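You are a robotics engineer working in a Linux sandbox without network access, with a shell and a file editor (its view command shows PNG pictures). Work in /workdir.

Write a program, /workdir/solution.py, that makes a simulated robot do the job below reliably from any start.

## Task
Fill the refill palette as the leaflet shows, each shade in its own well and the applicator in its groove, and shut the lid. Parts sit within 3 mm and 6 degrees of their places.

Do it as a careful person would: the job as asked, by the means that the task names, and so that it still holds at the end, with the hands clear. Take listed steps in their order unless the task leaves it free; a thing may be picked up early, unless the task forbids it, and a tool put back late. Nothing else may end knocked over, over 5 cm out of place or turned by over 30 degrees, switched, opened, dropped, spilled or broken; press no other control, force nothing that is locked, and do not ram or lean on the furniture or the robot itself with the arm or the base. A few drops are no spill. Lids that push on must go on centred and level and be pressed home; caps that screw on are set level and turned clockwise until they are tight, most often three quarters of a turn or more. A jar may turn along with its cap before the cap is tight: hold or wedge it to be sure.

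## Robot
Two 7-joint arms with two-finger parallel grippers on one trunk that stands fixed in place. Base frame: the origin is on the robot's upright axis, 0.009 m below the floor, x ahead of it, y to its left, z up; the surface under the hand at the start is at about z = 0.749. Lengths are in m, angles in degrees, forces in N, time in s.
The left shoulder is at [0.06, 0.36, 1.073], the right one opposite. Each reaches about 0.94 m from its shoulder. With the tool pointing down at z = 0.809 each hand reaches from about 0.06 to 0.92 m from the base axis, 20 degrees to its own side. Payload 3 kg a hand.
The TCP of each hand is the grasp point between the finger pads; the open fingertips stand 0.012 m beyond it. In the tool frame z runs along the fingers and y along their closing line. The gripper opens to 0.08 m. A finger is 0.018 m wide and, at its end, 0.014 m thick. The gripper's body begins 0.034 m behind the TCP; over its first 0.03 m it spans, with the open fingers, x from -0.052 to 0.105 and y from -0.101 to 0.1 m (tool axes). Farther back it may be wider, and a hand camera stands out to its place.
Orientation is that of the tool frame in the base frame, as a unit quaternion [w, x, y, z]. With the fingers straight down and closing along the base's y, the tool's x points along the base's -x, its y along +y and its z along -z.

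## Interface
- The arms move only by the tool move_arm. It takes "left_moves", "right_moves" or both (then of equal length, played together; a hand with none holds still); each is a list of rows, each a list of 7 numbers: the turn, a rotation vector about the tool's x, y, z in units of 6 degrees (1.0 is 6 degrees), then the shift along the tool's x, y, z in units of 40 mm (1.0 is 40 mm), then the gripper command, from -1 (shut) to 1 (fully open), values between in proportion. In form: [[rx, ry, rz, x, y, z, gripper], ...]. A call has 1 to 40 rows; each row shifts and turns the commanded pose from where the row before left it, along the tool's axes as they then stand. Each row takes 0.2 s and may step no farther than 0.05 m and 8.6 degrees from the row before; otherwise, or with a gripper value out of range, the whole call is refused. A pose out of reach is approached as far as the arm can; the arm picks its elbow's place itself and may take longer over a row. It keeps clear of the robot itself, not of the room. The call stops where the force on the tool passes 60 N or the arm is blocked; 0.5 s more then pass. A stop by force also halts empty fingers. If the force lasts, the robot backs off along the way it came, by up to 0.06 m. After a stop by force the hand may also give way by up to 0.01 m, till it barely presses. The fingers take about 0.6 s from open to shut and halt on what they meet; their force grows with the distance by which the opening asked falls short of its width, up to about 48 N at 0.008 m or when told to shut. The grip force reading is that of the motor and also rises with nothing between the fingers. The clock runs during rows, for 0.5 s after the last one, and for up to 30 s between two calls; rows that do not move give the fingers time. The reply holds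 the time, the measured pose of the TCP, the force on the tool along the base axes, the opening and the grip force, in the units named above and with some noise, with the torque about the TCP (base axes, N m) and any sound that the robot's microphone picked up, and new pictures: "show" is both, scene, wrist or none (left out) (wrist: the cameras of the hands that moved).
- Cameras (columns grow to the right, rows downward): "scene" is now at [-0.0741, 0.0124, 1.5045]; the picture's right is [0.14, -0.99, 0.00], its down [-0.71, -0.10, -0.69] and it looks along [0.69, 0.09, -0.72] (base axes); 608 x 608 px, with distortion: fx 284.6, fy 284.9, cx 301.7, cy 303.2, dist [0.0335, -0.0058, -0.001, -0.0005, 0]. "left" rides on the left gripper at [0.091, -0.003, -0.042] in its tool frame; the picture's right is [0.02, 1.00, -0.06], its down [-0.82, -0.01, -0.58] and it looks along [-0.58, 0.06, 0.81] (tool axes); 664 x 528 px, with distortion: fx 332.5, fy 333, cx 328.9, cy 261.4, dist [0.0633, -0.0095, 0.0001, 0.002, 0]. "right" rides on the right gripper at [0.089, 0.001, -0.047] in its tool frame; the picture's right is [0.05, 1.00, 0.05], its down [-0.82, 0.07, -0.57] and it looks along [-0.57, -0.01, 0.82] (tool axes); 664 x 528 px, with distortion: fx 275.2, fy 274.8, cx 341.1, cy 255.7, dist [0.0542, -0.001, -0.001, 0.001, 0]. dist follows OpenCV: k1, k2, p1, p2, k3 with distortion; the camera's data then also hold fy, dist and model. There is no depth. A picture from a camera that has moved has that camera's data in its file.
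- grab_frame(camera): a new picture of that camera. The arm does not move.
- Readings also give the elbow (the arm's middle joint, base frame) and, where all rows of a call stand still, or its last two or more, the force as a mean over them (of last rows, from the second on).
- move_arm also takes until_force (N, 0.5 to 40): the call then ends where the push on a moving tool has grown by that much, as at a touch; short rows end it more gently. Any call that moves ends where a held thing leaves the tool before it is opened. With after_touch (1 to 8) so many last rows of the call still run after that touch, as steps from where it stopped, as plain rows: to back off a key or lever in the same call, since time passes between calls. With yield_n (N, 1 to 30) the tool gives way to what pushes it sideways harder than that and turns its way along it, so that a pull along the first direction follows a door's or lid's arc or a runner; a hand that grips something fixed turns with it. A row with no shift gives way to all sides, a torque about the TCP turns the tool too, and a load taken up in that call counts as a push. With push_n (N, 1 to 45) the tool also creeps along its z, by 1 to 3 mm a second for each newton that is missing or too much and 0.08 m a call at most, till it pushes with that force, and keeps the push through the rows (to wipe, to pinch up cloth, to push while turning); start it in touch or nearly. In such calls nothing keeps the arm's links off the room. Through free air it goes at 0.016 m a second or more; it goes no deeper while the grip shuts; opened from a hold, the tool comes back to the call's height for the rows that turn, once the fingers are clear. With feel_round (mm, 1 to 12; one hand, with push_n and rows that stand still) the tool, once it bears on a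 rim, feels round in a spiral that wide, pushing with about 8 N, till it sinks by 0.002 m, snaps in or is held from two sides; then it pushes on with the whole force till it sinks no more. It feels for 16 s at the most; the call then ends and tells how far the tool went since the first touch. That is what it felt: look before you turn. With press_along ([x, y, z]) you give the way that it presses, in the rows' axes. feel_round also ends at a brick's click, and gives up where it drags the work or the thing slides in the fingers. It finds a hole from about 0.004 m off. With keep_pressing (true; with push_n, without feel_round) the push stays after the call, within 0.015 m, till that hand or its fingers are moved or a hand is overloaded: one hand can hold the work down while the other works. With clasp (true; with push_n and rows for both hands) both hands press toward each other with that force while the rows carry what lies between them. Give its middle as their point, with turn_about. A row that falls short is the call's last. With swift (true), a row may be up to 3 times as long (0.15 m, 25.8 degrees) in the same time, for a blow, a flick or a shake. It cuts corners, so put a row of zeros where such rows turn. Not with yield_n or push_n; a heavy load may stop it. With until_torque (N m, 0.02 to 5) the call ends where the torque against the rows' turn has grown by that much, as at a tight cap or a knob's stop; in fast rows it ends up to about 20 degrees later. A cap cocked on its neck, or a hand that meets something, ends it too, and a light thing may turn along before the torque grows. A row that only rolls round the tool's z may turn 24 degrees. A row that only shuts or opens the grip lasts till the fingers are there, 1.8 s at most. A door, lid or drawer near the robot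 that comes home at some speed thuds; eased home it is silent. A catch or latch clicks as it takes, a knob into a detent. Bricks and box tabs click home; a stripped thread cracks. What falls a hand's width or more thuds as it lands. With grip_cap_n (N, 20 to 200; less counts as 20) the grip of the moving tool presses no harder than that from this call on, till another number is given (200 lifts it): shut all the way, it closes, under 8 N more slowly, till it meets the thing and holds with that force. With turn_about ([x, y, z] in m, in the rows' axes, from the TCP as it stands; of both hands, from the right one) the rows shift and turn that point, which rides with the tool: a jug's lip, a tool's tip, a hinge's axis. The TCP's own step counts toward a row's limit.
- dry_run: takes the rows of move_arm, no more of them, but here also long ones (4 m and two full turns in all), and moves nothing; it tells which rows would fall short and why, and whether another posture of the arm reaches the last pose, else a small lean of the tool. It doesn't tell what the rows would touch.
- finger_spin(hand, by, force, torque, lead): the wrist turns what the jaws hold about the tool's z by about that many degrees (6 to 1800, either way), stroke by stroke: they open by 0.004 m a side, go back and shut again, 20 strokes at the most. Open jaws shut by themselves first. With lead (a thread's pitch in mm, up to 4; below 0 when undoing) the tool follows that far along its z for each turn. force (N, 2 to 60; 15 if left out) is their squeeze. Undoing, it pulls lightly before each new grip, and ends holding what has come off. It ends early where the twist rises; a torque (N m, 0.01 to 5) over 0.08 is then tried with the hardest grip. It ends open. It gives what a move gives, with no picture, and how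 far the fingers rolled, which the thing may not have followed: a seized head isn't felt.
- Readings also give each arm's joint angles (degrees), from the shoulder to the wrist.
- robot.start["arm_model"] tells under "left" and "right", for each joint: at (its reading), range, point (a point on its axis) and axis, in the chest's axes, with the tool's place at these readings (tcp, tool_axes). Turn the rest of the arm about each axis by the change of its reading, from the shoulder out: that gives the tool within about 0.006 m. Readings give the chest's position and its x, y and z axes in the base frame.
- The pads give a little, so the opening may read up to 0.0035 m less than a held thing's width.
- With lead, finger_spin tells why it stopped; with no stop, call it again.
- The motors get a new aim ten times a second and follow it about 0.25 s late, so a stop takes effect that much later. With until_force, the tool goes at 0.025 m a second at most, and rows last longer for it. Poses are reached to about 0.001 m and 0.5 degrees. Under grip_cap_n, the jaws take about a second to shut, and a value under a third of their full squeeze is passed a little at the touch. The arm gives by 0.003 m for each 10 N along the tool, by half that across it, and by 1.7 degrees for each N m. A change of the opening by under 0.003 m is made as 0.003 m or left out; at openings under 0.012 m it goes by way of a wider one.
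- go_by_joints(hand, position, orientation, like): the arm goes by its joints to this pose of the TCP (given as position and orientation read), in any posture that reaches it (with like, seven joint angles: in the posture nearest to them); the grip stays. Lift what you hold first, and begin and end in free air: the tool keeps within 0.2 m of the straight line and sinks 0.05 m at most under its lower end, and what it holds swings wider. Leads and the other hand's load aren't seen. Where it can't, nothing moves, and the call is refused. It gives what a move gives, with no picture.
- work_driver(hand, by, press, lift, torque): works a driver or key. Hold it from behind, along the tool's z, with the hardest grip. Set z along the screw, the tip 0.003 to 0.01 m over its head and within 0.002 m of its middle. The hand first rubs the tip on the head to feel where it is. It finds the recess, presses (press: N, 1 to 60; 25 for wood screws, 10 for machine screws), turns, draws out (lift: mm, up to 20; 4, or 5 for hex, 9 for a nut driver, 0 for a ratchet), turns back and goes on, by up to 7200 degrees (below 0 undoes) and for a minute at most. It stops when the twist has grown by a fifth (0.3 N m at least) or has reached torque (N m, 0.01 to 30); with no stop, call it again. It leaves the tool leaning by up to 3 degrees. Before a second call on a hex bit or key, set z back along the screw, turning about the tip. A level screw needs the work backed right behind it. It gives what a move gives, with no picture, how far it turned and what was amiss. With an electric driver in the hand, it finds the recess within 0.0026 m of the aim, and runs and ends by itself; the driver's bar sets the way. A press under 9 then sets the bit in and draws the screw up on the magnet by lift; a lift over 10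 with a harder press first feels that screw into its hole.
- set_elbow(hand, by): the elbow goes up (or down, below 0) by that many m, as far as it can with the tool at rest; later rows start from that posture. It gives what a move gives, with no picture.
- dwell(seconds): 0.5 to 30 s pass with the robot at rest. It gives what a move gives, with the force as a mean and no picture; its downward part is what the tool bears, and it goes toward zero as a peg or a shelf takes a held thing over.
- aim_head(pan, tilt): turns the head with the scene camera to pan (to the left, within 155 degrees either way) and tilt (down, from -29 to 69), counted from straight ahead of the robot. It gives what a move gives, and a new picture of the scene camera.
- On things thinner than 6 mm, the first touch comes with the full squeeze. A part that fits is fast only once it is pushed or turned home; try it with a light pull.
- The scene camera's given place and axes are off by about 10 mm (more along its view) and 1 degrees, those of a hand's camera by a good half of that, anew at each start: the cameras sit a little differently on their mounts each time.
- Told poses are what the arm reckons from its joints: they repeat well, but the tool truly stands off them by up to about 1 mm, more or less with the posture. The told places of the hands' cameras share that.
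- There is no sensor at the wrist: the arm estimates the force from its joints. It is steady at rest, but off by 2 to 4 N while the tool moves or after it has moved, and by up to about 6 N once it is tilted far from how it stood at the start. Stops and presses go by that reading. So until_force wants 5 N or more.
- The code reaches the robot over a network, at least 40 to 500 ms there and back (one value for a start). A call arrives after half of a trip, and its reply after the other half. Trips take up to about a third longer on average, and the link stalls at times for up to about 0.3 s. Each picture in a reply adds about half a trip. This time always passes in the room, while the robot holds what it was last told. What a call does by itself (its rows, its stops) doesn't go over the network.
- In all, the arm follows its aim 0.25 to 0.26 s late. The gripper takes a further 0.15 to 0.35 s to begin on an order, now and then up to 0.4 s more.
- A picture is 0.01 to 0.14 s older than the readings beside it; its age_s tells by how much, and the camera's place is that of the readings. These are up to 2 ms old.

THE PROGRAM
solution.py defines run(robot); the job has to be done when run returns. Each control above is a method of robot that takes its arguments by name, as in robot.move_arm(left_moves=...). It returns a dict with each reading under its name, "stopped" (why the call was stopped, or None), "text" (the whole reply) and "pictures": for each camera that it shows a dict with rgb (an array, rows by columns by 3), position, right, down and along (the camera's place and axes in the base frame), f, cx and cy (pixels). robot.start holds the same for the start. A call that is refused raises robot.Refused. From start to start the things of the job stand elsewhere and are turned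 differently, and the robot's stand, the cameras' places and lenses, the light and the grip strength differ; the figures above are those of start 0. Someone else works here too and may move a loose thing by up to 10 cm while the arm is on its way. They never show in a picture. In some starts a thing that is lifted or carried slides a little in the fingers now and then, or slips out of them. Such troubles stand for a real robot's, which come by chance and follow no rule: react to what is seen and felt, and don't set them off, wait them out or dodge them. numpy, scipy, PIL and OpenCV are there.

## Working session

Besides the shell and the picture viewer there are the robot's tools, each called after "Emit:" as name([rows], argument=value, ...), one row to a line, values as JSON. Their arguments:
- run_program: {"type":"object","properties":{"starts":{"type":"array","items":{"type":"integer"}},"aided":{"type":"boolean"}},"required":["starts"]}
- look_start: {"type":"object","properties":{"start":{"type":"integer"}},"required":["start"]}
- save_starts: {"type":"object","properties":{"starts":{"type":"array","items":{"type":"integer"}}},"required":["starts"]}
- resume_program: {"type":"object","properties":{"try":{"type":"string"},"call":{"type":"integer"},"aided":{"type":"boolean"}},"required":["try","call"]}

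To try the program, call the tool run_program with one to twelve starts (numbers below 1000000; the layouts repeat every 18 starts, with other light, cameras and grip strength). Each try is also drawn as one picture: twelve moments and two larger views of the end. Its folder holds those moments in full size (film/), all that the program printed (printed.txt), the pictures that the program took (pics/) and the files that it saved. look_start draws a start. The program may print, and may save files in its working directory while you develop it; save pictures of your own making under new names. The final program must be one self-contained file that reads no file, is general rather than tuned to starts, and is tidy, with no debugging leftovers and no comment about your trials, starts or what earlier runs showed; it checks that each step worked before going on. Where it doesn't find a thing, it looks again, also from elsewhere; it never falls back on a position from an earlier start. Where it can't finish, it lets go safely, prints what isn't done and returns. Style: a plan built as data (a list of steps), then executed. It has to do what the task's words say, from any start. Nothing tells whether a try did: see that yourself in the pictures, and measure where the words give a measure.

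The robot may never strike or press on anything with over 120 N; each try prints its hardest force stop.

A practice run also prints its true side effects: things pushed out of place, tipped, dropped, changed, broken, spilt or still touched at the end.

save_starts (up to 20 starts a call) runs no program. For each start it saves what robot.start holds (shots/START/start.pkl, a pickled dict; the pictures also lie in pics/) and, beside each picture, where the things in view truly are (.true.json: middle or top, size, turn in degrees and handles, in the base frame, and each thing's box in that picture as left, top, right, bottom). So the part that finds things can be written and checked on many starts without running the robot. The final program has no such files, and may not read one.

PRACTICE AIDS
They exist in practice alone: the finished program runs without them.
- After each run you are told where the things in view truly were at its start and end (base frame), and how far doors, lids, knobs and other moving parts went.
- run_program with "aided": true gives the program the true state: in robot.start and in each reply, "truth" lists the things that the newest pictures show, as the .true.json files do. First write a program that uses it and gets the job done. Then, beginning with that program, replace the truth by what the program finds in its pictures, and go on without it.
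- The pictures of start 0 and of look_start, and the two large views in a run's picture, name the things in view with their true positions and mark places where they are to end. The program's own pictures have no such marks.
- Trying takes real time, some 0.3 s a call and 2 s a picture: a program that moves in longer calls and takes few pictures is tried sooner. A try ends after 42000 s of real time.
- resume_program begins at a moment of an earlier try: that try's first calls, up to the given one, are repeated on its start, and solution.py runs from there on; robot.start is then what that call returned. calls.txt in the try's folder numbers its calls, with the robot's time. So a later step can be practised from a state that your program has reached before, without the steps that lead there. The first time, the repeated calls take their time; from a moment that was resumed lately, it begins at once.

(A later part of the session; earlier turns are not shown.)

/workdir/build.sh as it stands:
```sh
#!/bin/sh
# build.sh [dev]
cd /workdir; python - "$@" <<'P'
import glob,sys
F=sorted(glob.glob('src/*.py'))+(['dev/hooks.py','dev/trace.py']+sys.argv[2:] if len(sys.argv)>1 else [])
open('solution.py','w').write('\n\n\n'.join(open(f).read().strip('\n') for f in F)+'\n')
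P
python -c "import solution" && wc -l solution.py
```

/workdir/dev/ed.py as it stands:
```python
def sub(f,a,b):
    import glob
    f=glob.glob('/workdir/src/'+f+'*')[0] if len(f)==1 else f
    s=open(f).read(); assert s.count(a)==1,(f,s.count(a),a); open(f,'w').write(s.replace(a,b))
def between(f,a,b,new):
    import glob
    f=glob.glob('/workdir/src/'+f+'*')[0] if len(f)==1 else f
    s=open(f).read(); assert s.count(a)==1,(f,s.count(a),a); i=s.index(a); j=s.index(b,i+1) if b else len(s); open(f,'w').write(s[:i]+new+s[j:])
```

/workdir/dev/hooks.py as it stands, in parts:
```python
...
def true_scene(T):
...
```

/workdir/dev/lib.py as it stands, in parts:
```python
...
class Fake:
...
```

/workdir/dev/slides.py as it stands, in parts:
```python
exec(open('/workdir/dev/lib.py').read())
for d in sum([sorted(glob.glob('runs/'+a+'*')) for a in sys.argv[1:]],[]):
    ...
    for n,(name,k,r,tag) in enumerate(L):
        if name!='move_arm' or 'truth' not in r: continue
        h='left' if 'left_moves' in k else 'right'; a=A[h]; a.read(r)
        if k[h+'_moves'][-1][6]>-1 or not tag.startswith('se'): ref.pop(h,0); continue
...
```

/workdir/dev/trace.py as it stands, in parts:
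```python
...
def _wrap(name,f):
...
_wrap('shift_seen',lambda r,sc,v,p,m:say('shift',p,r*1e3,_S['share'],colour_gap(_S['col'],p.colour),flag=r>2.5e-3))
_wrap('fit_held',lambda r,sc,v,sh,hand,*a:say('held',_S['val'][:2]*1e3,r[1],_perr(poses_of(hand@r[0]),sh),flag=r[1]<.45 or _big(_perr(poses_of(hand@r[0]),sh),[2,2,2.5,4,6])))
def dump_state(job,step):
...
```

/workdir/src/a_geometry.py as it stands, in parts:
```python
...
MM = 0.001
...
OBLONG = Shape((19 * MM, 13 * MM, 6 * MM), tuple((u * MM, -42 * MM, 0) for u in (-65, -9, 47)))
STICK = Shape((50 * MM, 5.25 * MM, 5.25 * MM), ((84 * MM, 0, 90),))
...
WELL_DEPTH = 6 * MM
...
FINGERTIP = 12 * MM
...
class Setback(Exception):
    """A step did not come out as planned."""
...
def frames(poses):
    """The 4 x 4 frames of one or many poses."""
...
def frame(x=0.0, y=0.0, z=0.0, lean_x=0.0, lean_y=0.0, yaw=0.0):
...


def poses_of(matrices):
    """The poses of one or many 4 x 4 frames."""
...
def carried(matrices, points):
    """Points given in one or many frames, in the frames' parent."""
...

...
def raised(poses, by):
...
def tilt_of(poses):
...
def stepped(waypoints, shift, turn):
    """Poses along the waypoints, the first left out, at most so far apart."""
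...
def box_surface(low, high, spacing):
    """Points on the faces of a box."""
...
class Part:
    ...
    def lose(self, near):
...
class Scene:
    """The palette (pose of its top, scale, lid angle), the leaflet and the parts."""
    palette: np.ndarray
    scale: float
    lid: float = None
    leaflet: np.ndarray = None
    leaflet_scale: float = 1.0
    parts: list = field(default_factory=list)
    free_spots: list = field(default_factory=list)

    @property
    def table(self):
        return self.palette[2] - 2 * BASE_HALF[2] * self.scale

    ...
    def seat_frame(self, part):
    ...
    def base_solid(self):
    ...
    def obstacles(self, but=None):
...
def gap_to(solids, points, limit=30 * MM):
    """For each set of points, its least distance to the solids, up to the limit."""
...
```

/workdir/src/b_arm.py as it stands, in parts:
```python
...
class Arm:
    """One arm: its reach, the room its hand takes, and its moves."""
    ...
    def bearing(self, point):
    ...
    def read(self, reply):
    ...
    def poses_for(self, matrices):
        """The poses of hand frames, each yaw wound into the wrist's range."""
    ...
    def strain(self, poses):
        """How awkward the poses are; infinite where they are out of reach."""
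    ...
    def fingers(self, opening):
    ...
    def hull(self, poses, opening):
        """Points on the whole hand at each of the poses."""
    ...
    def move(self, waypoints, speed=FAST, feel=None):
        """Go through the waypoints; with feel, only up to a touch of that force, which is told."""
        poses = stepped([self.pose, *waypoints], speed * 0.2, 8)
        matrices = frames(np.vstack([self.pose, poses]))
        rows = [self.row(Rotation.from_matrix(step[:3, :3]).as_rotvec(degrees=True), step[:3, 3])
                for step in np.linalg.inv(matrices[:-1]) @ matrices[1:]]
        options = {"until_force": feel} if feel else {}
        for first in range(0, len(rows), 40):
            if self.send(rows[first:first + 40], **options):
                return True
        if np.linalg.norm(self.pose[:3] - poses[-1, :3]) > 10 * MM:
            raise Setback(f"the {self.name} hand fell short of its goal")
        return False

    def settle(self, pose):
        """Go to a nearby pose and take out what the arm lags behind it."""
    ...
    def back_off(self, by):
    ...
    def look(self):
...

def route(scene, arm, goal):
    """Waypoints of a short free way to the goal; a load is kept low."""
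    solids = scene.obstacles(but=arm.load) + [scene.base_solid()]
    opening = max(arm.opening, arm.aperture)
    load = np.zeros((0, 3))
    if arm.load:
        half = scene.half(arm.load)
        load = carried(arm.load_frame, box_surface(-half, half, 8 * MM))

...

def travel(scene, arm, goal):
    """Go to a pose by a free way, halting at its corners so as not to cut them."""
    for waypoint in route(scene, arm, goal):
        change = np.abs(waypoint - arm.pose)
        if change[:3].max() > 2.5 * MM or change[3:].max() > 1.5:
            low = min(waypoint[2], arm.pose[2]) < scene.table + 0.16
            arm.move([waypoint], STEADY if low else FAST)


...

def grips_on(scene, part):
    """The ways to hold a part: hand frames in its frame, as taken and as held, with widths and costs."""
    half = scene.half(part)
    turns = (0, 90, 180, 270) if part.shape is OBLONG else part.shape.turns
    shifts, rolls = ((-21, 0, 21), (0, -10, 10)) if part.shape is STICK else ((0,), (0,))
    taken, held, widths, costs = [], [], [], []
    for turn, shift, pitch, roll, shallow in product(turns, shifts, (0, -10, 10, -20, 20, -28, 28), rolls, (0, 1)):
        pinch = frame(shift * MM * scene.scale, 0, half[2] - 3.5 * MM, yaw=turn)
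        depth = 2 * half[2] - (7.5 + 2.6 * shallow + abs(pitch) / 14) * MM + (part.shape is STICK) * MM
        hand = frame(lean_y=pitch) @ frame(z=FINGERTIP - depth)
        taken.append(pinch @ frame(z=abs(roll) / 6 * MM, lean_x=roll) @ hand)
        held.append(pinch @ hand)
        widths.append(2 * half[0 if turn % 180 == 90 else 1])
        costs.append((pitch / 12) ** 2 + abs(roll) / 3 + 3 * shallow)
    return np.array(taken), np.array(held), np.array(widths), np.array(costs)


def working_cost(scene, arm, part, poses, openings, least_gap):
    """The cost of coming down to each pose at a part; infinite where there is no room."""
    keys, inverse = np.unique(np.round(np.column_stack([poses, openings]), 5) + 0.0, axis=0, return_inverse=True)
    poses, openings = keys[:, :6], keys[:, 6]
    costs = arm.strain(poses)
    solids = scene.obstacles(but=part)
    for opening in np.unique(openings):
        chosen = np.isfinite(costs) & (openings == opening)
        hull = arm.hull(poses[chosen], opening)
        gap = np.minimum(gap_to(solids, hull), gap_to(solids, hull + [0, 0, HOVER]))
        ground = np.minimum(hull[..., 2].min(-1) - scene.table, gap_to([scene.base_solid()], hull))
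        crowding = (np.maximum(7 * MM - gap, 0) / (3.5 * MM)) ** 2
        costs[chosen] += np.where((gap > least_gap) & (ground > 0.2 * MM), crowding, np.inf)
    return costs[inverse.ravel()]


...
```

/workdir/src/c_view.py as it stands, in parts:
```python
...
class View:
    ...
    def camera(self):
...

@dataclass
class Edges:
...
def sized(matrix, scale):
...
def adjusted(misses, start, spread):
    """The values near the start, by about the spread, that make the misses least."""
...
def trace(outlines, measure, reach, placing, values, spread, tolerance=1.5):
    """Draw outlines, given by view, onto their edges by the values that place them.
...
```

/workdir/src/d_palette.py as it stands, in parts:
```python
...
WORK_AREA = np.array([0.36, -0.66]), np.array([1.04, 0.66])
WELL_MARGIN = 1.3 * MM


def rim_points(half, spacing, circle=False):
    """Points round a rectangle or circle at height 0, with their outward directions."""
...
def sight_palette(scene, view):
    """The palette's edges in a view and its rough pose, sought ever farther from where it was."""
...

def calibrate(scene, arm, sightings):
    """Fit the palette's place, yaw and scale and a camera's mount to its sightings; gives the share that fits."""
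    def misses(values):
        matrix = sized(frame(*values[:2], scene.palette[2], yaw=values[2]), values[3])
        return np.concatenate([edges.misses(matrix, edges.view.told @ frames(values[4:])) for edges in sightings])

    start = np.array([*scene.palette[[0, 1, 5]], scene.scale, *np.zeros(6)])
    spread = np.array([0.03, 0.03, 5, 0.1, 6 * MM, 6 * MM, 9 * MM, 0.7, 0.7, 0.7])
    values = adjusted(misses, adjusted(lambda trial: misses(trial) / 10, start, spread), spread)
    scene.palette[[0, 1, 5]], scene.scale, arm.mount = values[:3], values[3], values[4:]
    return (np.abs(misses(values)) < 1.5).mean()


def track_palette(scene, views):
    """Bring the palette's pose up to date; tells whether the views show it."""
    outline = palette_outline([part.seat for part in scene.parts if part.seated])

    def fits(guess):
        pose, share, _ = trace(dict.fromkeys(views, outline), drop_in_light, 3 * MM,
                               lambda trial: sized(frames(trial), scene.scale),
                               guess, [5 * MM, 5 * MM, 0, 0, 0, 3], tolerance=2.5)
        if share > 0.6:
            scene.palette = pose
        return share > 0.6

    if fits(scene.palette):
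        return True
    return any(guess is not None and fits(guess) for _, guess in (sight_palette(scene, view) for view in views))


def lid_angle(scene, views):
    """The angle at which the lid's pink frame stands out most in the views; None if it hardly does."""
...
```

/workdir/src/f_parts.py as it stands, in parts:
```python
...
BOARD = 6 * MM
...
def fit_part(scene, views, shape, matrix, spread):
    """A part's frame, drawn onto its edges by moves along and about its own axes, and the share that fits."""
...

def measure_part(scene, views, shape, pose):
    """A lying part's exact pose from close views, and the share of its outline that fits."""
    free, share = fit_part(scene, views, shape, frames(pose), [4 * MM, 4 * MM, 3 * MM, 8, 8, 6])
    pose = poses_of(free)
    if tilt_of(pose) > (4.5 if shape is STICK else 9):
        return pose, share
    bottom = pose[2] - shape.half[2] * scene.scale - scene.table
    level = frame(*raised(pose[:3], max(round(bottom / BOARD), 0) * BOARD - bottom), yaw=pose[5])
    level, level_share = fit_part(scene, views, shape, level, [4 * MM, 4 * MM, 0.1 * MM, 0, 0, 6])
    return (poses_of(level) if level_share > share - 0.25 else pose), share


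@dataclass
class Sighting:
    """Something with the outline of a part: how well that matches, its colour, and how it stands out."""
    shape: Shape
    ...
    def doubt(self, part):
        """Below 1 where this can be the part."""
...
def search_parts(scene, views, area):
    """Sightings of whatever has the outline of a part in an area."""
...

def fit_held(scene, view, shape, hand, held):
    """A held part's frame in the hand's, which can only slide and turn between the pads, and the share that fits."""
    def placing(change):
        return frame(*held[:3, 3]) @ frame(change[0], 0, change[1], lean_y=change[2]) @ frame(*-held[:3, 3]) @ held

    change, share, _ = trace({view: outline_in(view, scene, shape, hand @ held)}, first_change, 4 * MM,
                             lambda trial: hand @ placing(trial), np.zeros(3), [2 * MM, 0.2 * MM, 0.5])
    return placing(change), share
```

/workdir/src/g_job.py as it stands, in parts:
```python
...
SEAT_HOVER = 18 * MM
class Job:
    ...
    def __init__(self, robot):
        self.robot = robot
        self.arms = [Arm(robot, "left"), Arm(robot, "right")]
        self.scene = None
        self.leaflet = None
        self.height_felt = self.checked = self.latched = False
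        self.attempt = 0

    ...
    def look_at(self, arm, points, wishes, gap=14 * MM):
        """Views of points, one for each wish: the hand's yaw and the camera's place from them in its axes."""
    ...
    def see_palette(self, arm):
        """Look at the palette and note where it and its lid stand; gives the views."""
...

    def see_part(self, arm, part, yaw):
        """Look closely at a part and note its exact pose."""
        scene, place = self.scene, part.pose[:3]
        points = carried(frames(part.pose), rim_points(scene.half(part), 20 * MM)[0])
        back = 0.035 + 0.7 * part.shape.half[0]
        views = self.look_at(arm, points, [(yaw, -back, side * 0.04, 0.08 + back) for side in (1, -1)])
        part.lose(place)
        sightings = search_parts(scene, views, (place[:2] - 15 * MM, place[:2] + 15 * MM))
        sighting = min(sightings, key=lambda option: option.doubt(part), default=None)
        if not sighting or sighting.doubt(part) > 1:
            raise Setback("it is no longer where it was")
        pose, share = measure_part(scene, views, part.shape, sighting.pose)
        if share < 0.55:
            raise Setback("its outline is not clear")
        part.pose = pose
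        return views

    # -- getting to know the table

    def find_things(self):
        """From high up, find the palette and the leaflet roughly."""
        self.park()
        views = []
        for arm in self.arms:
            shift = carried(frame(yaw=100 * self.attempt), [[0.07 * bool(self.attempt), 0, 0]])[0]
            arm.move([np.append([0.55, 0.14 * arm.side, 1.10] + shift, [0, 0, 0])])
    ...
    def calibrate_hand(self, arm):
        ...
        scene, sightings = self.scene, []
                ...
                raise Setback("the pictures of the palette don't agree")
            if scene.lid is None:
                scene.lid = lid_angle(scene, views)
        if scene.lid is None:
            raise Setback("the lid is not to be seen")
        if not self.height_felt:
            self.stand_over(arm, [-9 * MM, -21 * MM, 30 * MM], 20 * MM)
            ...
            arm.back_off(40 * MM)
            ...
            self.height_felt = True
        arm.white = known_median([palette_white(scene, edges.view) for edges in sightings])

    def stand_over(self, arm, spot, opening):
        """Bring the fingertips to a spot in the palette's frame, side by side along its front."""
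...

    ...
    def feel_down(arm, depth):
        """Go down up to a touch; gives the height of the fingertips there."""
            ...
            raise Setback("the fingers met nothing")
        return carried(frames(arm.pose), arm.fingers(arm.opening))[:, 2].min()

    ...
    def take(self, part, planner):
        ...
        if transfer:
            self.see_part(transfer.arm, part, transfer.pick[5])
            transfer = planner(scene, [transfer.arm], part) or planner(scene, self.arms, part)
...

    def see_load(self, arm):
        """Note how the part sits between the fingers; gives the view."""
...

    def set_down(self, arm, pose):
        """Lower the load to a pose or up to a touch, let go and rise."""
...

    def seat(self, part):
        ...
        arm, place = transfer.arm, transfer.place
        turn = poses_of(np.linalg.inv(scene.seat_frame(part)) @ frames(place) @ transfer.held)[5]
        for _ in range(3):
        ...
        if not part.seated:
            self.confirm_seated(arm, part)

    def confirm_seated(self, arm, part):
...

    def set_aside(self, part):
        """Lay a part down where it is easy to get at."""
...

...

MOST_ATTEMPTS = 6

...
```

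```bash
cd /workdir && python - <<'P'
exec(open('/workdir/dev/ed.py').read())
between('b',"def route(scene, arm, goal):","def travel(",'''def ways_between(start, goal):
    """Lists of waypoints from one pose to another: at several heights, straight or with a corner."""
    ends = np.array([start, goal])
    offsets = np.arange(-3, 4) * 0.06
    for lift in 0, 0.025, 0.06, 0.11, 0.17, 0.24:
        first, last = raised(ends, np.maximum(ends[:, 2].min() + lift - ends[:, 2], 0))
        yield [start, first, last, goal]
        for dx, dy, share in product(offsets, offsets, (0.5, 0, 1)):
            corner = first + (last - first) * share
            corner[:3] = (first[:3] + last[:3]) / 2 + [dx, dy, 0]
            yield [start, first, corner, last, goal]


def route(scene, arm, goal):
    """Waypoints of a short free way to the goal; a load is kept low."""
    solids = scene.obstacles(but=arm.load) + [scene.base_solid()]
    opening = max(arm.opening, arm.aperture)
    load = np.zeros((0, 3))
    if arm.load:
        half = scene.half(arm.load)
        load = carried(arm.load_frame, box_surface(-half, half, 8 * MM))

    def gaps(poses):
        return gap_to(solids, np.concatenate([arm.hull(poses, opening), carried(frames(poses), load)], -2))

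    def free(way, wanted):
        for shift, turn in (0.08, 60), (0.012, 7):
            poses = stepped(way, shift, turn)
            apart = np.linalg.norm(poses[:, None, :3] - ends[:, :3], axis=-1)
            needed = np.minimum(end_gaps + np.maximum(apart - 0.03, 0) / 4, wanted).min(1)
            if np.isinf(arm.strain(poses[apart.min(1) > 0.03])).any() or (gaps(poses) < needed).any():
                return False
        return True

    def out_from_under(end):
        for distance, direction in product(np.arange(6) * 0.03, range(0, 360, 30)):
            beside = end + np.append(frame(yaw=direction)[:3, 0] * distance, [0, 0, 0])
            above = stepped([raised(beside, 0.02), raised(beside, 0.16)], 0.02, 1)
            if gaps(above).min() > 8 * MM and free([end, beside], 4 * MM):
                return beside
        return end

    def length(way):
        legs = np.diff(way, axis=0)[:, :3] * [1, 1, 4 if arm.load else 0.5]
        return np.linalg.norm(legs, axis=1).sum() + 0.01 * len(way)

    ends = np.array([arm.pose, goal])
    end_gaps = gaps(ends) - 1.5 * MM
    detours = [[arm.pose, *way, goal] for way in ways_between(*map(out_from_under, ends))]
    ways = sorted([*ways_between(*ends), *detours], key=length)
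    for wanted, way in product((4 * MM, 2 * MM) if arm.load else (12 * MM, 4 * MM), ways):
        if free(way, wanted):
            return way[1:]
    raise Setback(f"no free way for the {arm.name} hand")


''')
between('b',"def grips_on(","def working_cost(",'''def grips_on(scene, part):
    """The ways to hold a part: hand frames in its frame, as taken and as held, with widths and costs."""
    half = scene.half(part)
    turns = (0, 90, 180, 270) if part.shape is OBLONG else part.shape.turns
    shifts = (0, -21 * MM, 21 * MM) if part.shape is STICK else (0,)
    rolls = (0, -12, 12) if part.shape is STICK or tilt_of(part.pose) > 0 else (0,)
    deepest = 2 * half[2] - (3 if part.shape is STICK else 4) * MM
    taken, held, widths, costs = [], [], [], []
    for turn, shift, pitch, roll, depth in product(turns, shifts, (0, -10, 10, -20, 20, -28, 28), rolls,
                                                   (deepest, deepest - 2.6 * MM, 3.5 * MM)):
        pinch = frame(shift * scene.scale, 0, half[2] - 3.5 * MM, yaw=turn)
        hand = frame(lean_y=pitch) @ frame(z=FINGERTIP - depth + (3.5 + abs(pitch) / 14) * MM)
        taken.append(pinch @ frame(z=abs(roll) / 8 * MM, lean_x=roll) @ hand)
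        held.append(pinch @ hand)
        widths.append(2 * half[0 if turn % 180 == 90 else 1])
        costs.append((pitch / 12) ** 2 + abs(roll) / 3 + ((deepest - depth) / (1.5 * MM)) ** 2 + bool(shift))
    return np.array(taken), np.array(held), np.array(widths), np.array(costs)


''')
# calibration with a free height before the touch
between('d',"def calibrate(","def track_palette(",'''def calibrate(scene, arm, sightings):
    """Fit the palette's pose and scale and a camera's mount to its sightings; gives the share that fits."""
    def misses(values):
        matrix = sized(frames(values[:6]), values[6])
        return np.concatenate([edges.misses(matrix, edges.view.told @ frames(values[7:])) for edges in sightings])

    start = np.array([*scene.palette, scene.scale, *np.zeros(6)])
    spread = np.array([0.03, 0.03, 0 if scene.height_felt else 0.01, 0, 0, 5, 0.1, *MOUNT_SPREAD])
    values = adjusted(misses, adjusted(lambda trial: misses(trial) / 10, start, spread), spread)
    scene.palette, scene.scale, arm.mount = values[:6], values[6], values[7:]
    return (np.abs(misses(values)) < 1.5).mean()


''')
sub('d',"WELL_MARGIN = 1.3 * MM\n","WELL_MARGIN = 1.3 * MM\nMOUNT_SPREAD = 6 * MM, 6 * MM, 9 * MM, 0.7, 0.7, 0.7\n")
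sub('a',"    lid: float = None\n","    height_felt: bool = False\n    lid: float = None\n")
sub('g',"        self.leaflet = None\n        self.height_felt = self.checked = self.latched = False\n","        self.checked = self.latched = False\n")
between('g',"        if not self.height_felt:","        arm.white =",'''        if not scene.height_felt:
            self.stand_over(arm, [-9 * MM, -21 * MM, 45 * MM], 20 * MM)
            self.palette_stays(arm)
            height = self.feel_down(arm, 70 * MM)
            arm.back_off(45 * MM)
            self.palette_stays(arm)
            scene.palette[2], scene.height_felt = height, True
            calibrate(scene, arm, sightings)
''')
sub('g',"""            if scene.lid is None:
                scene.lid = lid_angle(scene, views)
        if scene.lid is None:
            raise Setback("the lid is not to be seen")
""","""            scene.lid = lid_angle(scene, [edges.view for edges in sightings])
        if scene.lid is None:
            raise Setback("the lid is not to be seen")
""")
sub('g',"    def stand_over(",'''    def palette_stays(self, arm):
        _, pose = sight_palette(self.scene, arm.look())
        if pose is None or np.linalg.norm(pose[:2] - self.scene.palette[:2]) > 15 * MM:
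            raise Setback("the palette is no longer where it was")

    def stand_over(''')
sub('g',"arm.fingers(arm.opening))[:, 2].min()","arm.fingers(arm.opening))[:, 2].min() - 0.5 * MM")
between('g',"    def see_part(","    # -- getting to know",'''    def look_at_part(self, arm, part, yaw):
        """Three close views, far enough apart to tell a part's height."""
        points = carried(frames(part.pose), rim_points(self.scene.half(part), 20 * MM)[0])
        height = 0.11 + 0.6 * part.shape.half[0]
        places = (-0.1, 0, height - 0.02), (-0.035, 0.06, height), (-0.035, -0.06, height)
        return self.look_at(arm, points, [(yaw, *place) for place in places])

    def locate(self, part, views):
        """Note a part's exact pose from close views."""
        scene, place = self.scene, part.pose[:3]
        part.lose(place)
        sightings = search_parts(scene, views, (place[:2] - 15 * MM, place[:2] + 15 * MM))
        sighting = min(sightings, key=lambda option: option.doubt(part), default=None)
        if not sighting or sighting.doubt(part) > 1.4:
            raise Setback(f"{part} is no longer where it was")
        pose, share = measure_part(scene, views, part.shape, sighting.pose)
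        if share < 0.55:
            raise Setback(f"the outline of {part} is not clear")
        part.pose = pose

''')
sub('g',"self.see_part(transfer.arm, part, transfer.pick[5])","self.locate(part, self.look_at_part(transfer.arm, part, transfer.pick[5]))")
between('g',"    def see_load(","    def set_down(","")
between('g',"        turn = poses_of(np.linalg.inv(scene.seat_frame(part)) @ frames(place)","    def set_aside(",'''        in_palette = np.linalg.inv(frames(scene.palette)) @ frames(place)
        for _ in range(3):
            travel(scene, arm, raised(place, SEAT_HOVER))
            if not track_palette(scene, [arm.look()]):
                self.see_palette(arm)
            place = arm.poses_for(frames(scene.palette) @ in_palette)
            if np.linalg.norm(raised(place, SEAT_HOVER)[:3] - arm.pose[:3]) < 8 * MM:
                break
        else:
            raise Setback("the palette does not stay in its place")
        arm.settle(raised(place, WELL_DEPTH + 3 * MM))
        self.set_down(arm, place)
        self.confirm_seated(arm, part, place[5])

    def confirm_seated(self, arm, part, yaw):
        scene = self.scene
        part.seated, part.pose = False, poses_of(scene.seat_frame(part))
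        views = self.look_at_part(arm, part, yaw)
        track_palette(scene, views)
        self.locate(part, views)
        off = poses_of(np.linalg.inv(scene.seat_frame(part)) @ frames(part.pose))
        if np.linalg.norm(off[:3]) > 2.5 * MM or tilt_of(off) > 5 or part.face_down:
            raise Setback(f"{part} does not lie flat in its seat")
        part.seated = True

''')
sub('g',"self.confirm_seated(arm, part)\n","self.confirm_seated(arm, part, arm.bearing(self.scene.palette))\n")
sub('g',"MOST_ATTEMPTS = 6","MOST_ATTEMPTS = 8")
# multi-start measurement
between('f',"def measure_part(","@dataclass",'''def measure_part(scene, views, shape, pose):
    """A lying part's exact pose from close views, and the share of its outline that fits."""
    sight = np.mean([view.camera[:3, 3] for view in views], 0) - pose[:3]
    lowest = scene.table + shape.half[2] * scene.scale
    levels = [frame(*pose[:3] + sight / sight[2] * (lowest + layers * BOARD - pose[2]), yaw=pose[5])
              for layers in range(4)]
    levels = [fit_part(scene, views, shape, level, [4 * MM, 4 * MM, 0.1 * MM, 0, 0, 6]) for level in levels]
    tilted = [fit_part(scene, views, shape, level, [4 * MM, 4 * MM, 3 * MM, 8, 8, 6]) for level, _ in levels]
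    (level, level_share), (free, share) = [max(fits, key=lambda fit: fit[1]) for fits in (levels, tilted)]
    if level_share > share - 0.1 or tilt_of(poses_of(free)) < 4:
        return poses_of(level), level_share
    return poses_of(free), share


''')
between('f',"def fit_held(",None,"")
sub('/workdir/dev/trace.py',"_wrap('fit_held'","#_wrap('fit_held'")
P
./build.sh dev
```

```text
1733 solution.py
```

Emit:
run_program(starts=[0,2,4,5], aided=true)

```text
start 0: the program ran to its end; ended at 1339 s after 695 calls; force stops 0; side effects: none; picture: runs/016_start0/film.png
truly, at the start (base frame, m): refill palette middle [0.674, 0.0, 0.755], turned 6.0 degrees; eyeshadow refill middle [0.588, -0.184, 0.762], turned 170.0 degrees; eyeshadow refill middle [0.561, 0.355, 0.755], turned 33.0 degrees; eyeshadow refill middle [0.516, -0.183, 0.755], turned -45.0 degrees; eyeshadow refill middle [0.71, 0.136, 0.762], turned 112.0 degrees; eyeshadow refill middle [0.739, -0.205, 0.762], turned 10.0 degrees; eyeshadow refill middle [0.621, 0.27, 0.762], turned -91.0 degrees; eyeshadow refill middle [0.68, 0.22, 0.762], turned 112.0 degrees; eyeshadow refill middle [0.651, -0.256, 0.762], turned 102.0 degrees; bronzer refill middle [0.801, 0.277, 0.755], turned 18.0 degrees; blush refill middle [0.666, -0.188, 0.762], turned -101.0 degrees; highlighter refill middle [0.586, 0.177, 0.762], turned -53.0 degrees; applicator middle [0.741, -0.291, 0.761], turned 72.0 degrees; shade board middle [0.646, -0.233, 0.752], turned -101.0 degrees; shade board middle [0.653, 0.214, 0.752], turned -109.0 degrees; refill palette lid middle [0.659, 0.132, 0.8], turned to 140.0 degrees (shut 0.0, open 140.0)
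truly, at the end (base frame, m): refill palette middle [0.683, -0.001, 0.755], turned 6.0 degrees; eyeshadow refill middle [0.605, 0.032, 0.761], turned 177.0 degrees; eyeshadow refill middle [0.648, 0.037, 0.761], turned 26.0 degrees; eyeshadow refill middle [0.69, 0.042, 0.761], turned -38.0 degrees; eyeshadow refill middle [0.732, 0.047, 0.761], turned 90.0 degrees; eyeshadow refill middle [0.61, -0.009, 0.761], turned 16.0 degrees; eyeshadow refill middle [0.653, -0.005, 0.761], turned -83.0 degrees; eyeshadow refill middle [0.695, 0.0, 0.761], turned 74.0 degrees; eyeshadow refill middle [0.737, 0.005, 0.761], turned 108.0 degrees; bronzer refill middle [0.622, -0.051, 0.761], turned 6.0 degrees; blush refill middle [0.678, -0.045, 0.761], turned -173.0 degrees; highlighter refill middle [0.734, -0.038, 0.761], turned 7.0 degrees; applicator middle [0.767, 0.009, 0.76], turned -173.0 degrees
truly, parts that move: refill palette lid turns from 0 (shut) to 140 (open) degrees: 140 at the start, -0 to 140 on the way, -0 at the end
find things: the leaflet is not to be seen
find things: the leaflet is not to be seen
seat eyeshadow 2: eyeshadow 2 is no longer where it was
seat eyeshadow 4: there is no room to take it
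press lid: the right hand fell short of its goal
press lid: the right hand fell short of its goal
press lid: the right hand fell short of its goal
press lid: the right hand fell short of its goal
press lid: the right hand fell short of its goal
press lid: the right hand fell short of its goal
press lid: the right hand fell short of its goal
press lid: the right hand fell short of its goal
Not done: the lid is not shut.

start 2: the program ran to its end; ended at 891 s after 544 calls; force stops 0; side effects: none; picture: runs/016_start2/film.png
truly, at the start (base frame, m): refill palette middle [0.603, -0.145, 0.75], turned -99.0 degrees; eyeshadow refill middle [0.759, -0.009, 0.756], turned -73.0 degrees; eyeshadow refill middle [0.577, 0.131, 0.756], turned 97.0 degrees; eyeshadow refill middle [0.488, -0.304, 0.753], turned -11.0 degrees; eyeshadow refill middle [0.56, -0.323, 0.756], turned 66.0 degrees; eyeshadow refill middle [0.561, -0.374, 0.756], turned 122.0 degrees; eyeshadow refill middle [0.704, 0.111, 0.756], turned -123.0 degrees; eyeshadow refill middle [0.658, -0.013, 0.75], turned -56.0 degrees; eyeshadow refill middle [0.685, -0.303, 0.756], turned 55.0 degrees; bronzer refill middle [0.61, -0.318, 0.756], turned 35.0 degrees; blush refill middle [0.755, 0.077, 0.756], turned 14.0 degrees; highlighter refill middle [0.648, 0.073, 0.756], turned -171.0 degrees; applicator middle [0.734, -0.427, 0.754], turned 3.0 degrees; shade board middle [0.676, 0.072, 0.747], turned -112.0 degrees; shade board middle [0.597, -0.366, 0.747], turned -83.0 degrees; refill palette lid middle [0.728, -0.165, 0.792], turned to 140.0 degrees (shut 0.0, open 140.0)
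truly, at the end (base frame, m): refill palette middle [0.606, -0.148, 0.75], turned -99.0 degrees; eyeshadow refill middle [0.656, -0.085, 0.756], turned -81.0 degrees; eyeshadow refill middle [0.65, -0.125, 0.756], turned 88.0 degrees; eyeshadow refill middle [0.644, -0.165, 0.756], turned 3.0 degrees; eyeshadow refill middle [0.637, -0.205, 0.756], turned 35.0 degrees; eyeshadow refill middle [0.616, -0.079, 0.756], turned 128.0 degrees; eyeshadow refill middle [0.61, -0.12, 0.756], turned -132.0 degrees; eyeshadow refill middle [0.604, -0.159, 0.756], turned -51.0 degrees; eyeshadow refill middle [0.598, -0.199, 0.756], turned 62.0 degrees; bronzer refill middle [0.575, -0.08, 0.756], turned 81.0 degrees; blush refill middle [0.567, -0.133, 0.756], turned 81.0 degrees; highlighter refill middle [0.558, -0.186, 0.756], turned -99.0 degrees; applicator middle [0.594, -0.227, 0.755], turned -99.0 degrees; shade board middle [0.597, -0.366, 0.747], turned -83.0 degrees
truly, parts that move: refill palette lid turns from 0 (shut) to 140 (open) degrees: 140 at the start, 0 to 140 on the way, -0 at the end
seat eyeshadow 3: eyeshadow 3 is no longer where it was
seat applicator: applicator does not lie flat in its seat
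seat applicator: applicator does not lie flat in its seat
The palette is filled and its lid is shut.

start 4: the program ran to its end; ended at 1128 s after 614 calls; force stops 0; side effects: none; picture: runs/016_start4/film.png
truly, at the start (base frame, m): refill palette middle [0.625, 0.044, 0.75], turned -74.0 degrees; eyeshadow refill middle [0.61, 0.316, 0.753], turned -93.0 degrees; eyeshadow refill middle [0.546, 0.324, 0.75], turned 15.0 degrees; eyeshadow refill middle [0.587, -0.191, 0.756], turned -42.0 degrees; eyeshadow refill middle [0.581, -0.118, 0.756], turned 167.0 degrees; eyeshadow refill middle [0.717, 0.204, 0.756], turned 52.0 degrees; eyeshadow refill middle [0.533, 0.148, 0.756], turned 107.0 degrees; eyeshadow refill middle [0.772, -0.181, 0.756], turned 145.0 degrees; eyeshadow refill middle [0.744, -0.216, 0.756], turned -102.0 degrees; bronzer refill middle [0.523, 0.232, 0.756], turned 91.0 degrees; blush refill middle [0.664, 0.208, 0.756], turned 13.0 degrees; highlighter refill middle [0.785, -0.109, 0.756], turned -84.0 degrees; applicator middle [0.625, -0.188, 0.756], turned -155.0 degrees; shade board middle [0.631, 0.239, 0.747], turned -74.0 degrees; refill palette lid middle [0.748, 0.079, 0.793], turned to 140.0 degrees (shut 0.0, open 140.0); shade board middle [0.698, -0.156, 0.747], turned -80.0 degrees
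truly, at the end (base frame, m): refill palette middle [0.629, 0.036, 0.75], turned -72.0 degrees; eyeshadow refill middle [0.645, 0.116, 0.756], turned -42.0 degrees; eyeshadow refill middle [0.658, 0.077, 0.756], turned 68.0 degrees; eyeshadow refill middle [0.671, 0.038, 0.756], turned -33.0 degrees; eyeshadow refill middle [0.684, 0.0, 0.756], turned 172.0 degrees; eyeshadow refill middle [0.607, 0.103, 0.756], turned -19.0 degrees; eyeshadow refill middle [0.62, 0.064, 0.756], turned 95.0 degrees; eyeshadow refill middle [0.632, 0.026, 0.756], turned 148.0 degrees; eyeshadow refill middle [0.646, -0.013, 0.756], turned -114.0 degrees; bronzer refill middle [0.569, 0.084, 0.756], turned 108.0 degrees; blush refill middle [0.587, 0.032, 0.756], turned -72.0 degrees; highlighter refill middle [0.604, -0.02, 0.756], turned -72.0 degrees; applicator middle [0.654, -0.041, 0.755], turned 108.0 degrees
truly, parts that move: refill palette lid turns from 0 (shut) to 140 (open) degrees: 140 at the start, -0 to 140 on the way, -0 at the end
seat eyeshadow 2: the fingers met something on their way down
seat applicator: applicator is no longer where it was
press lid: the left hand fell short of its goal
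press lid: the left hand fell short of its goal
press lid: the left hand fell short of its goal
press lid: the left hand fell short of its goal
swing lid 10: the lid is not to be seen
press lid: the left hand fell short of its goal
press lid: the left hand fell short of its goal
press lid: the left hand fell short of its goal
press lid: the left hand fell short of its goal
Not done: the lid is not shut.

start 5: the program ran to its end; ended at 1148 s after 602 calls; force stops 0; side effects: none; picture: runs/016_start5/film.png
truly, at the start (base frame, m): refill palette middle [0.699, 0.092, 0.749], turned -90.0 degrees; eyeshadow refill middle [0.624, -0.13, 0.754], turned -179.0 degrees; eyeshadow refill middle [0.714, 0.344, 0.754], turned -95.0 degrees; eyeshadow refill middle [0.687, -0.034, 0.752], turned 116.0 degrees; eyeshadow refill middle [0.799, 0.286, 0.754], turned 58.0 degrees; eyeshadow refill middle [0.804, -0.075, 0.754], turned 84.0 degrees; eyeshadow refill middle [0.638, 0.407, 0.754], turned 164.0 degrees; eyeshadow refill middle [0.767, 0.227, 0.749], turned 139.0 degrees; eyeshadow refill middle [0.834, -0.182, 0.754], turned -109.0 degrees; bronzer refill middle [0.697, 0.383, 0.754], turned 80.0 degrees; blush refill middle [0.634, 0.23, 0.749], turned -68.0 degrees; highlighter refill middle [0.656, -0.065, 0.754], turned -104.0 degrees; applicator middle [0.784, -0.171, 0.754], turned -42.0 degrees; shade board middle [0.723, 0.331, 0.745], turned -103.0 degrees; shade board middle [0.737, -0.115, 0.745], turned -94.0 degrees; refill palette lid middle [0.835, 0.091, 0.795], turned to 140.0 degrees (shut 0.0, open 140.0)
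truly, at the end (base frame, m): refill palette middle [0.696, 0.089, 0.749], turned -90.0 degrees; eyeshadow refill middle [0.739, 0.165, 0.755], turned -178.0 degrees; eyeshadow refill middle [0.739, 0.121, 0.755], turned -92.0 degrees; eyeshadow refill middle [0.739, 0.077, 0.755], turned 85.0 degrees; eyeshadow refill middle [0.74, 0.034, 0.755], turned 59.0 degrees; eyeshadow refill middle [0.696, 0.164, 0.755], turned 81.0 degrees; eyeshadow refill middle [0.696, 0.121, 0.755], turned 165.0 degrees; eyeshadow refill middle [0.696, 0.077, 0.755], turned 139.0 degrees; eyeshadow refill middle [0.697, 0.034, 0.755], turned -65.0 degrees; bronzer refill middle [0.652, 0.157, 0.755], turned 90.0 degrees; blush refill middle [0.652, 0.099, 0.755], turned -90.0 degrees; highlighter refill middle [0.652, 0.041, 0.755], turned -90.0 degrees; applicator middle [0.696, 0.003, 0.754], turned -89.0 degrees
truly, parts that move: refill palette lid turns from 0 (shut) to 140 (open) degrees: 140 at the start, -0 to 140 on the way, -0 at the end
seat eyeshadow 2: it is no longer where it was
press lid: the left hand fell short of its goal
press lid: the left hand fell short of its goal
press lid: the left hand fell short of its goal
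press lid: the left hand fell short of its goal
press lid: the left hand fell short of its goal
press lid: the left hand fell short of its goal
press lid: the left hand fell short of its goal
press lid: the left hand fell short of its goal
Not done: the lid is not shut.
```

```bash
cd /workdir && N=16 python dev/sum.py 016
```

```text
== 016_start0 696 calls 12 parts, bad [] click
   9 FAILED find things
   16 FAILED find things
   78 part 2 went [-17.  50.   0.] tilt 0 in seat eyeshadow 2
   80 part 2 went [-6. 17.  0.] tilt 0 in seat eyeshadow 2
   83 FAILED seat eyeshadow 2
   109 touch seat eyeshadow 2 [-0.1 0. 1.4]
   198 touch seat eyeshadow 3 [0.5 0.3 3.8]
   236 touch seat eyeshadow 1 [ 0.6 -0.4 1.4]
   311 moved refill palette [ 1. -4.  0.] in swing lid 90
   340 FAILED seat eyeshadow 4
   381 touch seat eyeshadow 4 [-0.1 0.6 1.9]
   413 track True 0.78 [ 1.3 -2.1 0.3 -0.4]
   417 touch seat oblong refill 1 [0.1 0.7 2.5]
   559 moved refill palette [ 0. -5.  0.] in swing lid 10
   587 FAILED press lid
   592 lid 2.00 2.00
   ... 32
== 016_start2 545 calls 12 parts, bad [] click
   121 touch seat eyeshadow 6 [ 0.6 -0. 2.1]
   170 touch seat eyeshadow 7 [ 0.7 -0.7 4. ]
   191 part 3 went [-3. 58. -3.] tilt 0 in seat eyeshadow 3
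   193 part 3 went [ 0. 22.  0.] tilt 0 in seat eyeshadow 3
   196 FAILED seat eyeshadow 3
   255 touch seat eyeshadow 8 [ 0.2 -0.5 2.5]
   299 measure [ 562.3 -374.2 12.2 2.7 -6.4 0. ] 0.76 [ 1.3 -0.2 0.7 0. 6.9]
   364 touch seat oblong refill 3 [-0.1 0.4 1.9]
   419 track True 0.87 [ 2.2 -0.9 -0. 0.2]
   431 measure [ 585.3 -222.7 16.6 0. 0. 171.4] 0.70 [-4.7 1.3 6. 0.4 0. ]
   431 FAILED seat applicator
   437 measure [ 588.7 -226.7 16. 0. 0. 171.5] 0.81 [-1.3 -2.7 5.4 0.5 0. ]
   447 touch seat applicator [0.2 0.2 3.2]
   455 measure [ 589.8 -229.4 16.2 0. 0. 171.8] 0.69 [-1.2 -2.4 5.7 -0.2 0. ]
   455 FAILED seat applicator
   465 touch seat applicator [0.4 0.1 0.8]
   ... 19
== 016_start4 615 calls 12 parts, bad [] click
   77 touch seat eyeshadow 2 [ 0.4 -1.1 4.6]
   77 FAILED seat eyeshadow 2
   100 touch seat eyeshadow 2 [-0.6 -0.6 2.6]
   127 touch seat eyeshadow 1 [ 0.8 0.1 -0.1]
   214 part 12 went [51. 20.  0.] tilt 0 in seat eyeshadow 4
   312 touch seat eyeshadow 8 [0. 0.5 1.4]
   401 touch seat oblong refill 3 [-0.1 0.1 2.2]
   415 FAILED seat applicator
   469 moved refill palette [-4. -2.  0.] in swing lid 10
   477 track True 0.69 [3.4 0.4 0.1 0.4]
   477 lid 88.00 -2.00
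   485 moved refill palette [4. 0. 1.] in swing lid 10
   492 track True 0.78 [-2.4 -1.4 0.1 0.1]
   502 FAILED press lid
   507 track True 0.70 [-1.6 2.1 0.1 -0. ]
   507 lid 2.00 2.00
   ... 38
== 016_start5 603 calls 12 parts, bad [] click
   96 part 2 went [-53. -21.   0.] tilt 0 in seat eyeshadow 2
   99 shift eyeshadow 2 inf 0.00 0.71
   99 FAILED seat eyeshadow 2
   122 touch seat eyeshadow 2 [ 0.8 -0.3 2.4]
   150 touch seat eyeshadow 4 [ 0.3 0.1 -0.1]
   168 touch seat eyeshadow 7 [0.7 0.9 3.3]
   325 touch seat oblong refill 1 [0. 0.5 1.5]
   494 FAILED press lid
   499 track True 0.86 [-0.9 2. -0. 0.2]
   499 lid 3.00 3.00
   509 FAILED press lid
   514 track True 0.87 [-1.8 2.2 -0. 0.3]
   514 lid 4.50 4.50
   524 FAILED press lid
   529 lid 4.50 4.50
   539 FAILED press lid
   ... 28
```

```bash
cd /workdir && grep -E "STEP|took|leaflet" runs/016_start0/trace.txt | sed -n '1,60p' | awk '{$1=$1};1' | sed 's/STEP //; s/ cpu.*//' | tr '\n' ';' | cut -c1-1500; echo; python dev/slides.py 016; cat > dev/place.py <<'P'
exec(open('/workdir/dev/lib.py').read())
for d in sum([sorted(glob.glob('runs/'+a+'*')) for a in sys.argv[1:]],[]):
    L=load(d); A={n:Arm(Fake(L[0][2]),n) for n in('left','right')}; out=[]
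    for n,(name,k,r,tag) in enumerate(L):
        if name!='move_arm' or 'until_force' not in k or not tag.startswith('seat'): continue
        h='left' if 'left_moves' in k else 'right'; a=A[h]; a.read(r)
        if k[h+'_moves'][-1][6]>-1: continue
        ts=true_scene(L[n-1][2]['truth']); p=min(ts.parts,key=lambda p:np.linalg.norm(p.pose[:3]-a.pose[:3]))
        seats=[ts.seat_frame(replace(p,seat=s))[:3,3] for s in p.shape.seats]
        e=min([p.pose[:3]-s for s in seats],key=np.linalg.norm)@frame(yaw=a.pose[5])[:3,:3]*1e3
        tip=carried(frames(a.pose),a.fingers(a.opening))[:,2].min()-ts.palette[2]
        out.append('%s(%.1f %.1f %.1f%s)'%(h[0],e[0],e[1],tip*1e3,' T'*bool(r['stopped'])))
    print(d[5:],*out)
P
python dev/place.py 016
```

```text
0 find things;9 leaflet 0.42;9 leaflet 0.48;9 leaflet 0.36;9 let go;9 find things;16 leaflet 0.48;16 leaflet 0.50;16 leaflet 0.28;16 let go;16 find things;23 leaflet 0.76;23 calibrate hand left;39 calibrate hand right;50 read leaflet;52 leaflet 0.76;58 leaflet 0.83;58 leaflet 0.88;58 leaflet 0.54;58 find parts;76 seat eyeshadow 2;83 let go;83 find parts;87 seat eyeshadow 2;102 took left 1.26 [ 8.7 5. -60. ] -1.17;117 seat eyeshadow 6;136 took left 0.06 [ 0. 0. -60.] -1.17;153 seat eyeshadow 7;172 took left 6.17 [-20. 0. 90.] -1.17;186 seat eyeshadow 3;202 took right 2.62 [ 0. 0. 60.] -1.17;216 seat eyeshadow 1;232 took right 2.67 [ 0. 0. 120.] -1.17;244 seat eyeshadow 5;259 took right 0.23 [ 0. 0. 135.] -1.17;271 seat eyeshadow 8;284 took right 0.49 [ -3.4 -4. 135. ] -1.17;297 swing lid 90;318 set aside eyeshadow 4;336 took left 3.66 [-20. 0. -90.] -1.17;340 seat eyeshadow 4;340 let go;340 swing lid 137;359 seat eyeshadow 4;374 took left 3.82 [ 10. -0. -90.] -1.17;389 seat oblong refill 1;409 took left 0.51 [ 0. 0.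 -71.5] -0.79;425 seat oblong refill 2;443 took right 0.97 [ 0. 0. 79.4] -0.77;456 swing lid 105;476 seat oblong refill 3;498 took left 8.62 [ -8. -5.9 -53.5] -0.77;515 seat applicator;532 took right 7.33 [ -3.1 -9.5 -17.9] -0.71;544 check filling;548 swing lid 10;580 press lid;587 let go;588 swing lid 10;592 press lid;

016_start0 285 seat eyeshadow 8 [ -0.1  -0.3 -10.1  -4.3] -> [ 0.1 -0.4 -9.6  0.5] op 25.1 
016_start0 286 seat eyeshadow 8 [ 0.1 -0.4 -9.6  0.5] -> [  0.2   0.2 -10.8   5.9] op 25.1 
016_start0 x [0.5, -0.9, 1.0, 1.4, 1.2, -1.4, 0.3, -1.4, -0.0, -0.2, 0.1, 0.4, -21.0]
016_start2 307 seat eyeshadow 5 [ -0.2   0.1 -11.1  -5.6] -> [ -0.5   0.2 -11.1   6.6] op 24.0 
016_start2 x [0.0, -1.6, -1.0, -0.8, 0.3, 1.9, 0.2, -0.4, -0.2, 1.0, 0.2, -20.2, -19.7, -20.4]
016_start4 160 seat eyeshadow 5 [ -0.9  -0.5 -10.6 -20. ] -> [ -1.   -0.2 -10.1 -11.9] op 24.3 
016_start4 161 seat eyeshadow 5 [ -1.   -0.2 -10.1 -11.9] -> [ -1.   -0.4 -10.2 -19.1] op 24.3 
016_start4 x [-0.7, 0.8, -1.2, 0.1, -0.6, 0.1, -0.8, -0.3, -1.1, -1.4, 0.3, -20.3]
016_start5 204 seat eyeshadow 3 [  0.5  -0.1 -10.7   4.5] -> [  0.9  -0.1 -11.7  -6.8] op 25.7 
016_start5 x [-0.1, -0.5, -0.5, -0.9, 0.4, -1.5, -0.8, 0.2, 0.3, -0.2, 0.1, -21.6]
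016_start0 l(0.9 0.6 2.5 T) l(0.3 1.1 1.7) l(1.3 1.0 1.8) r(-0.1 -0.8 1.6) r(0.9 -0.6 2.4 T) r(-1.9 -1.2 2.0) r(1.5 -0.0 1.3) l(0.0 0.8 3.0 T) l(2.5 1.0 3.5 T) r(0.1 -0.9 0.6) l(2.5 0.9 2.6) r(1.5 -1.1 1.8)
016_start2 r(-0.4 -0.1 0.9) l(-2.1 -1.5 2.8 T) l(-0.4 -0.6 0.6) l(-0.4 0.1 1.3) r(-0.2 -0.2 0.5) r(2.2 -0.4 3.2 T) r(1.0 -0.8 1.4) r(-0.1 -0.4 1.5) l(-1.3 -1.1 1.7) l(0.9 0.5 2.6 T) r(1.1 0.1 1.1) r(2.8 -0.8 0.6) r(2.2 0.1 3.8 T) r(1.7 0.1 1.5)
016_start4 l(-1.4 -1.4 3.3 T) l(0.1 -0.8 0.8 T) l(-0.5 0.1 1.1) l(0.1 0.1 0.5) r(0.1 -1.6 0.9) r(-0.8 -0.7 1.2) r(0.8 0.3 0.6) r(0.7 0.1 2.2 T) l(-0.6 0.8 1.5) l(-0.0 0.8 0.9) r(0.6 -0.4 3.1 T) r(0.3 0.1 0.5)
016_start5 l(0.8 -0.1 1.7) l(0.3 0.2 3.2 T) l(-0.9 -1.1 0.6 T) l(0.5 -0.3 1.0) l(1.1 0.6 0.9) r(-0.9 1.5 1.1) l(-0.9 -0.7 1.0) r(-0.4 0.3 0.3) l(1.2 -0.5 2.3 T) l(-0.5 0.5 1.0) r(-0.3 -0.5 1.1) r(0.4 1.0 0.1)
```

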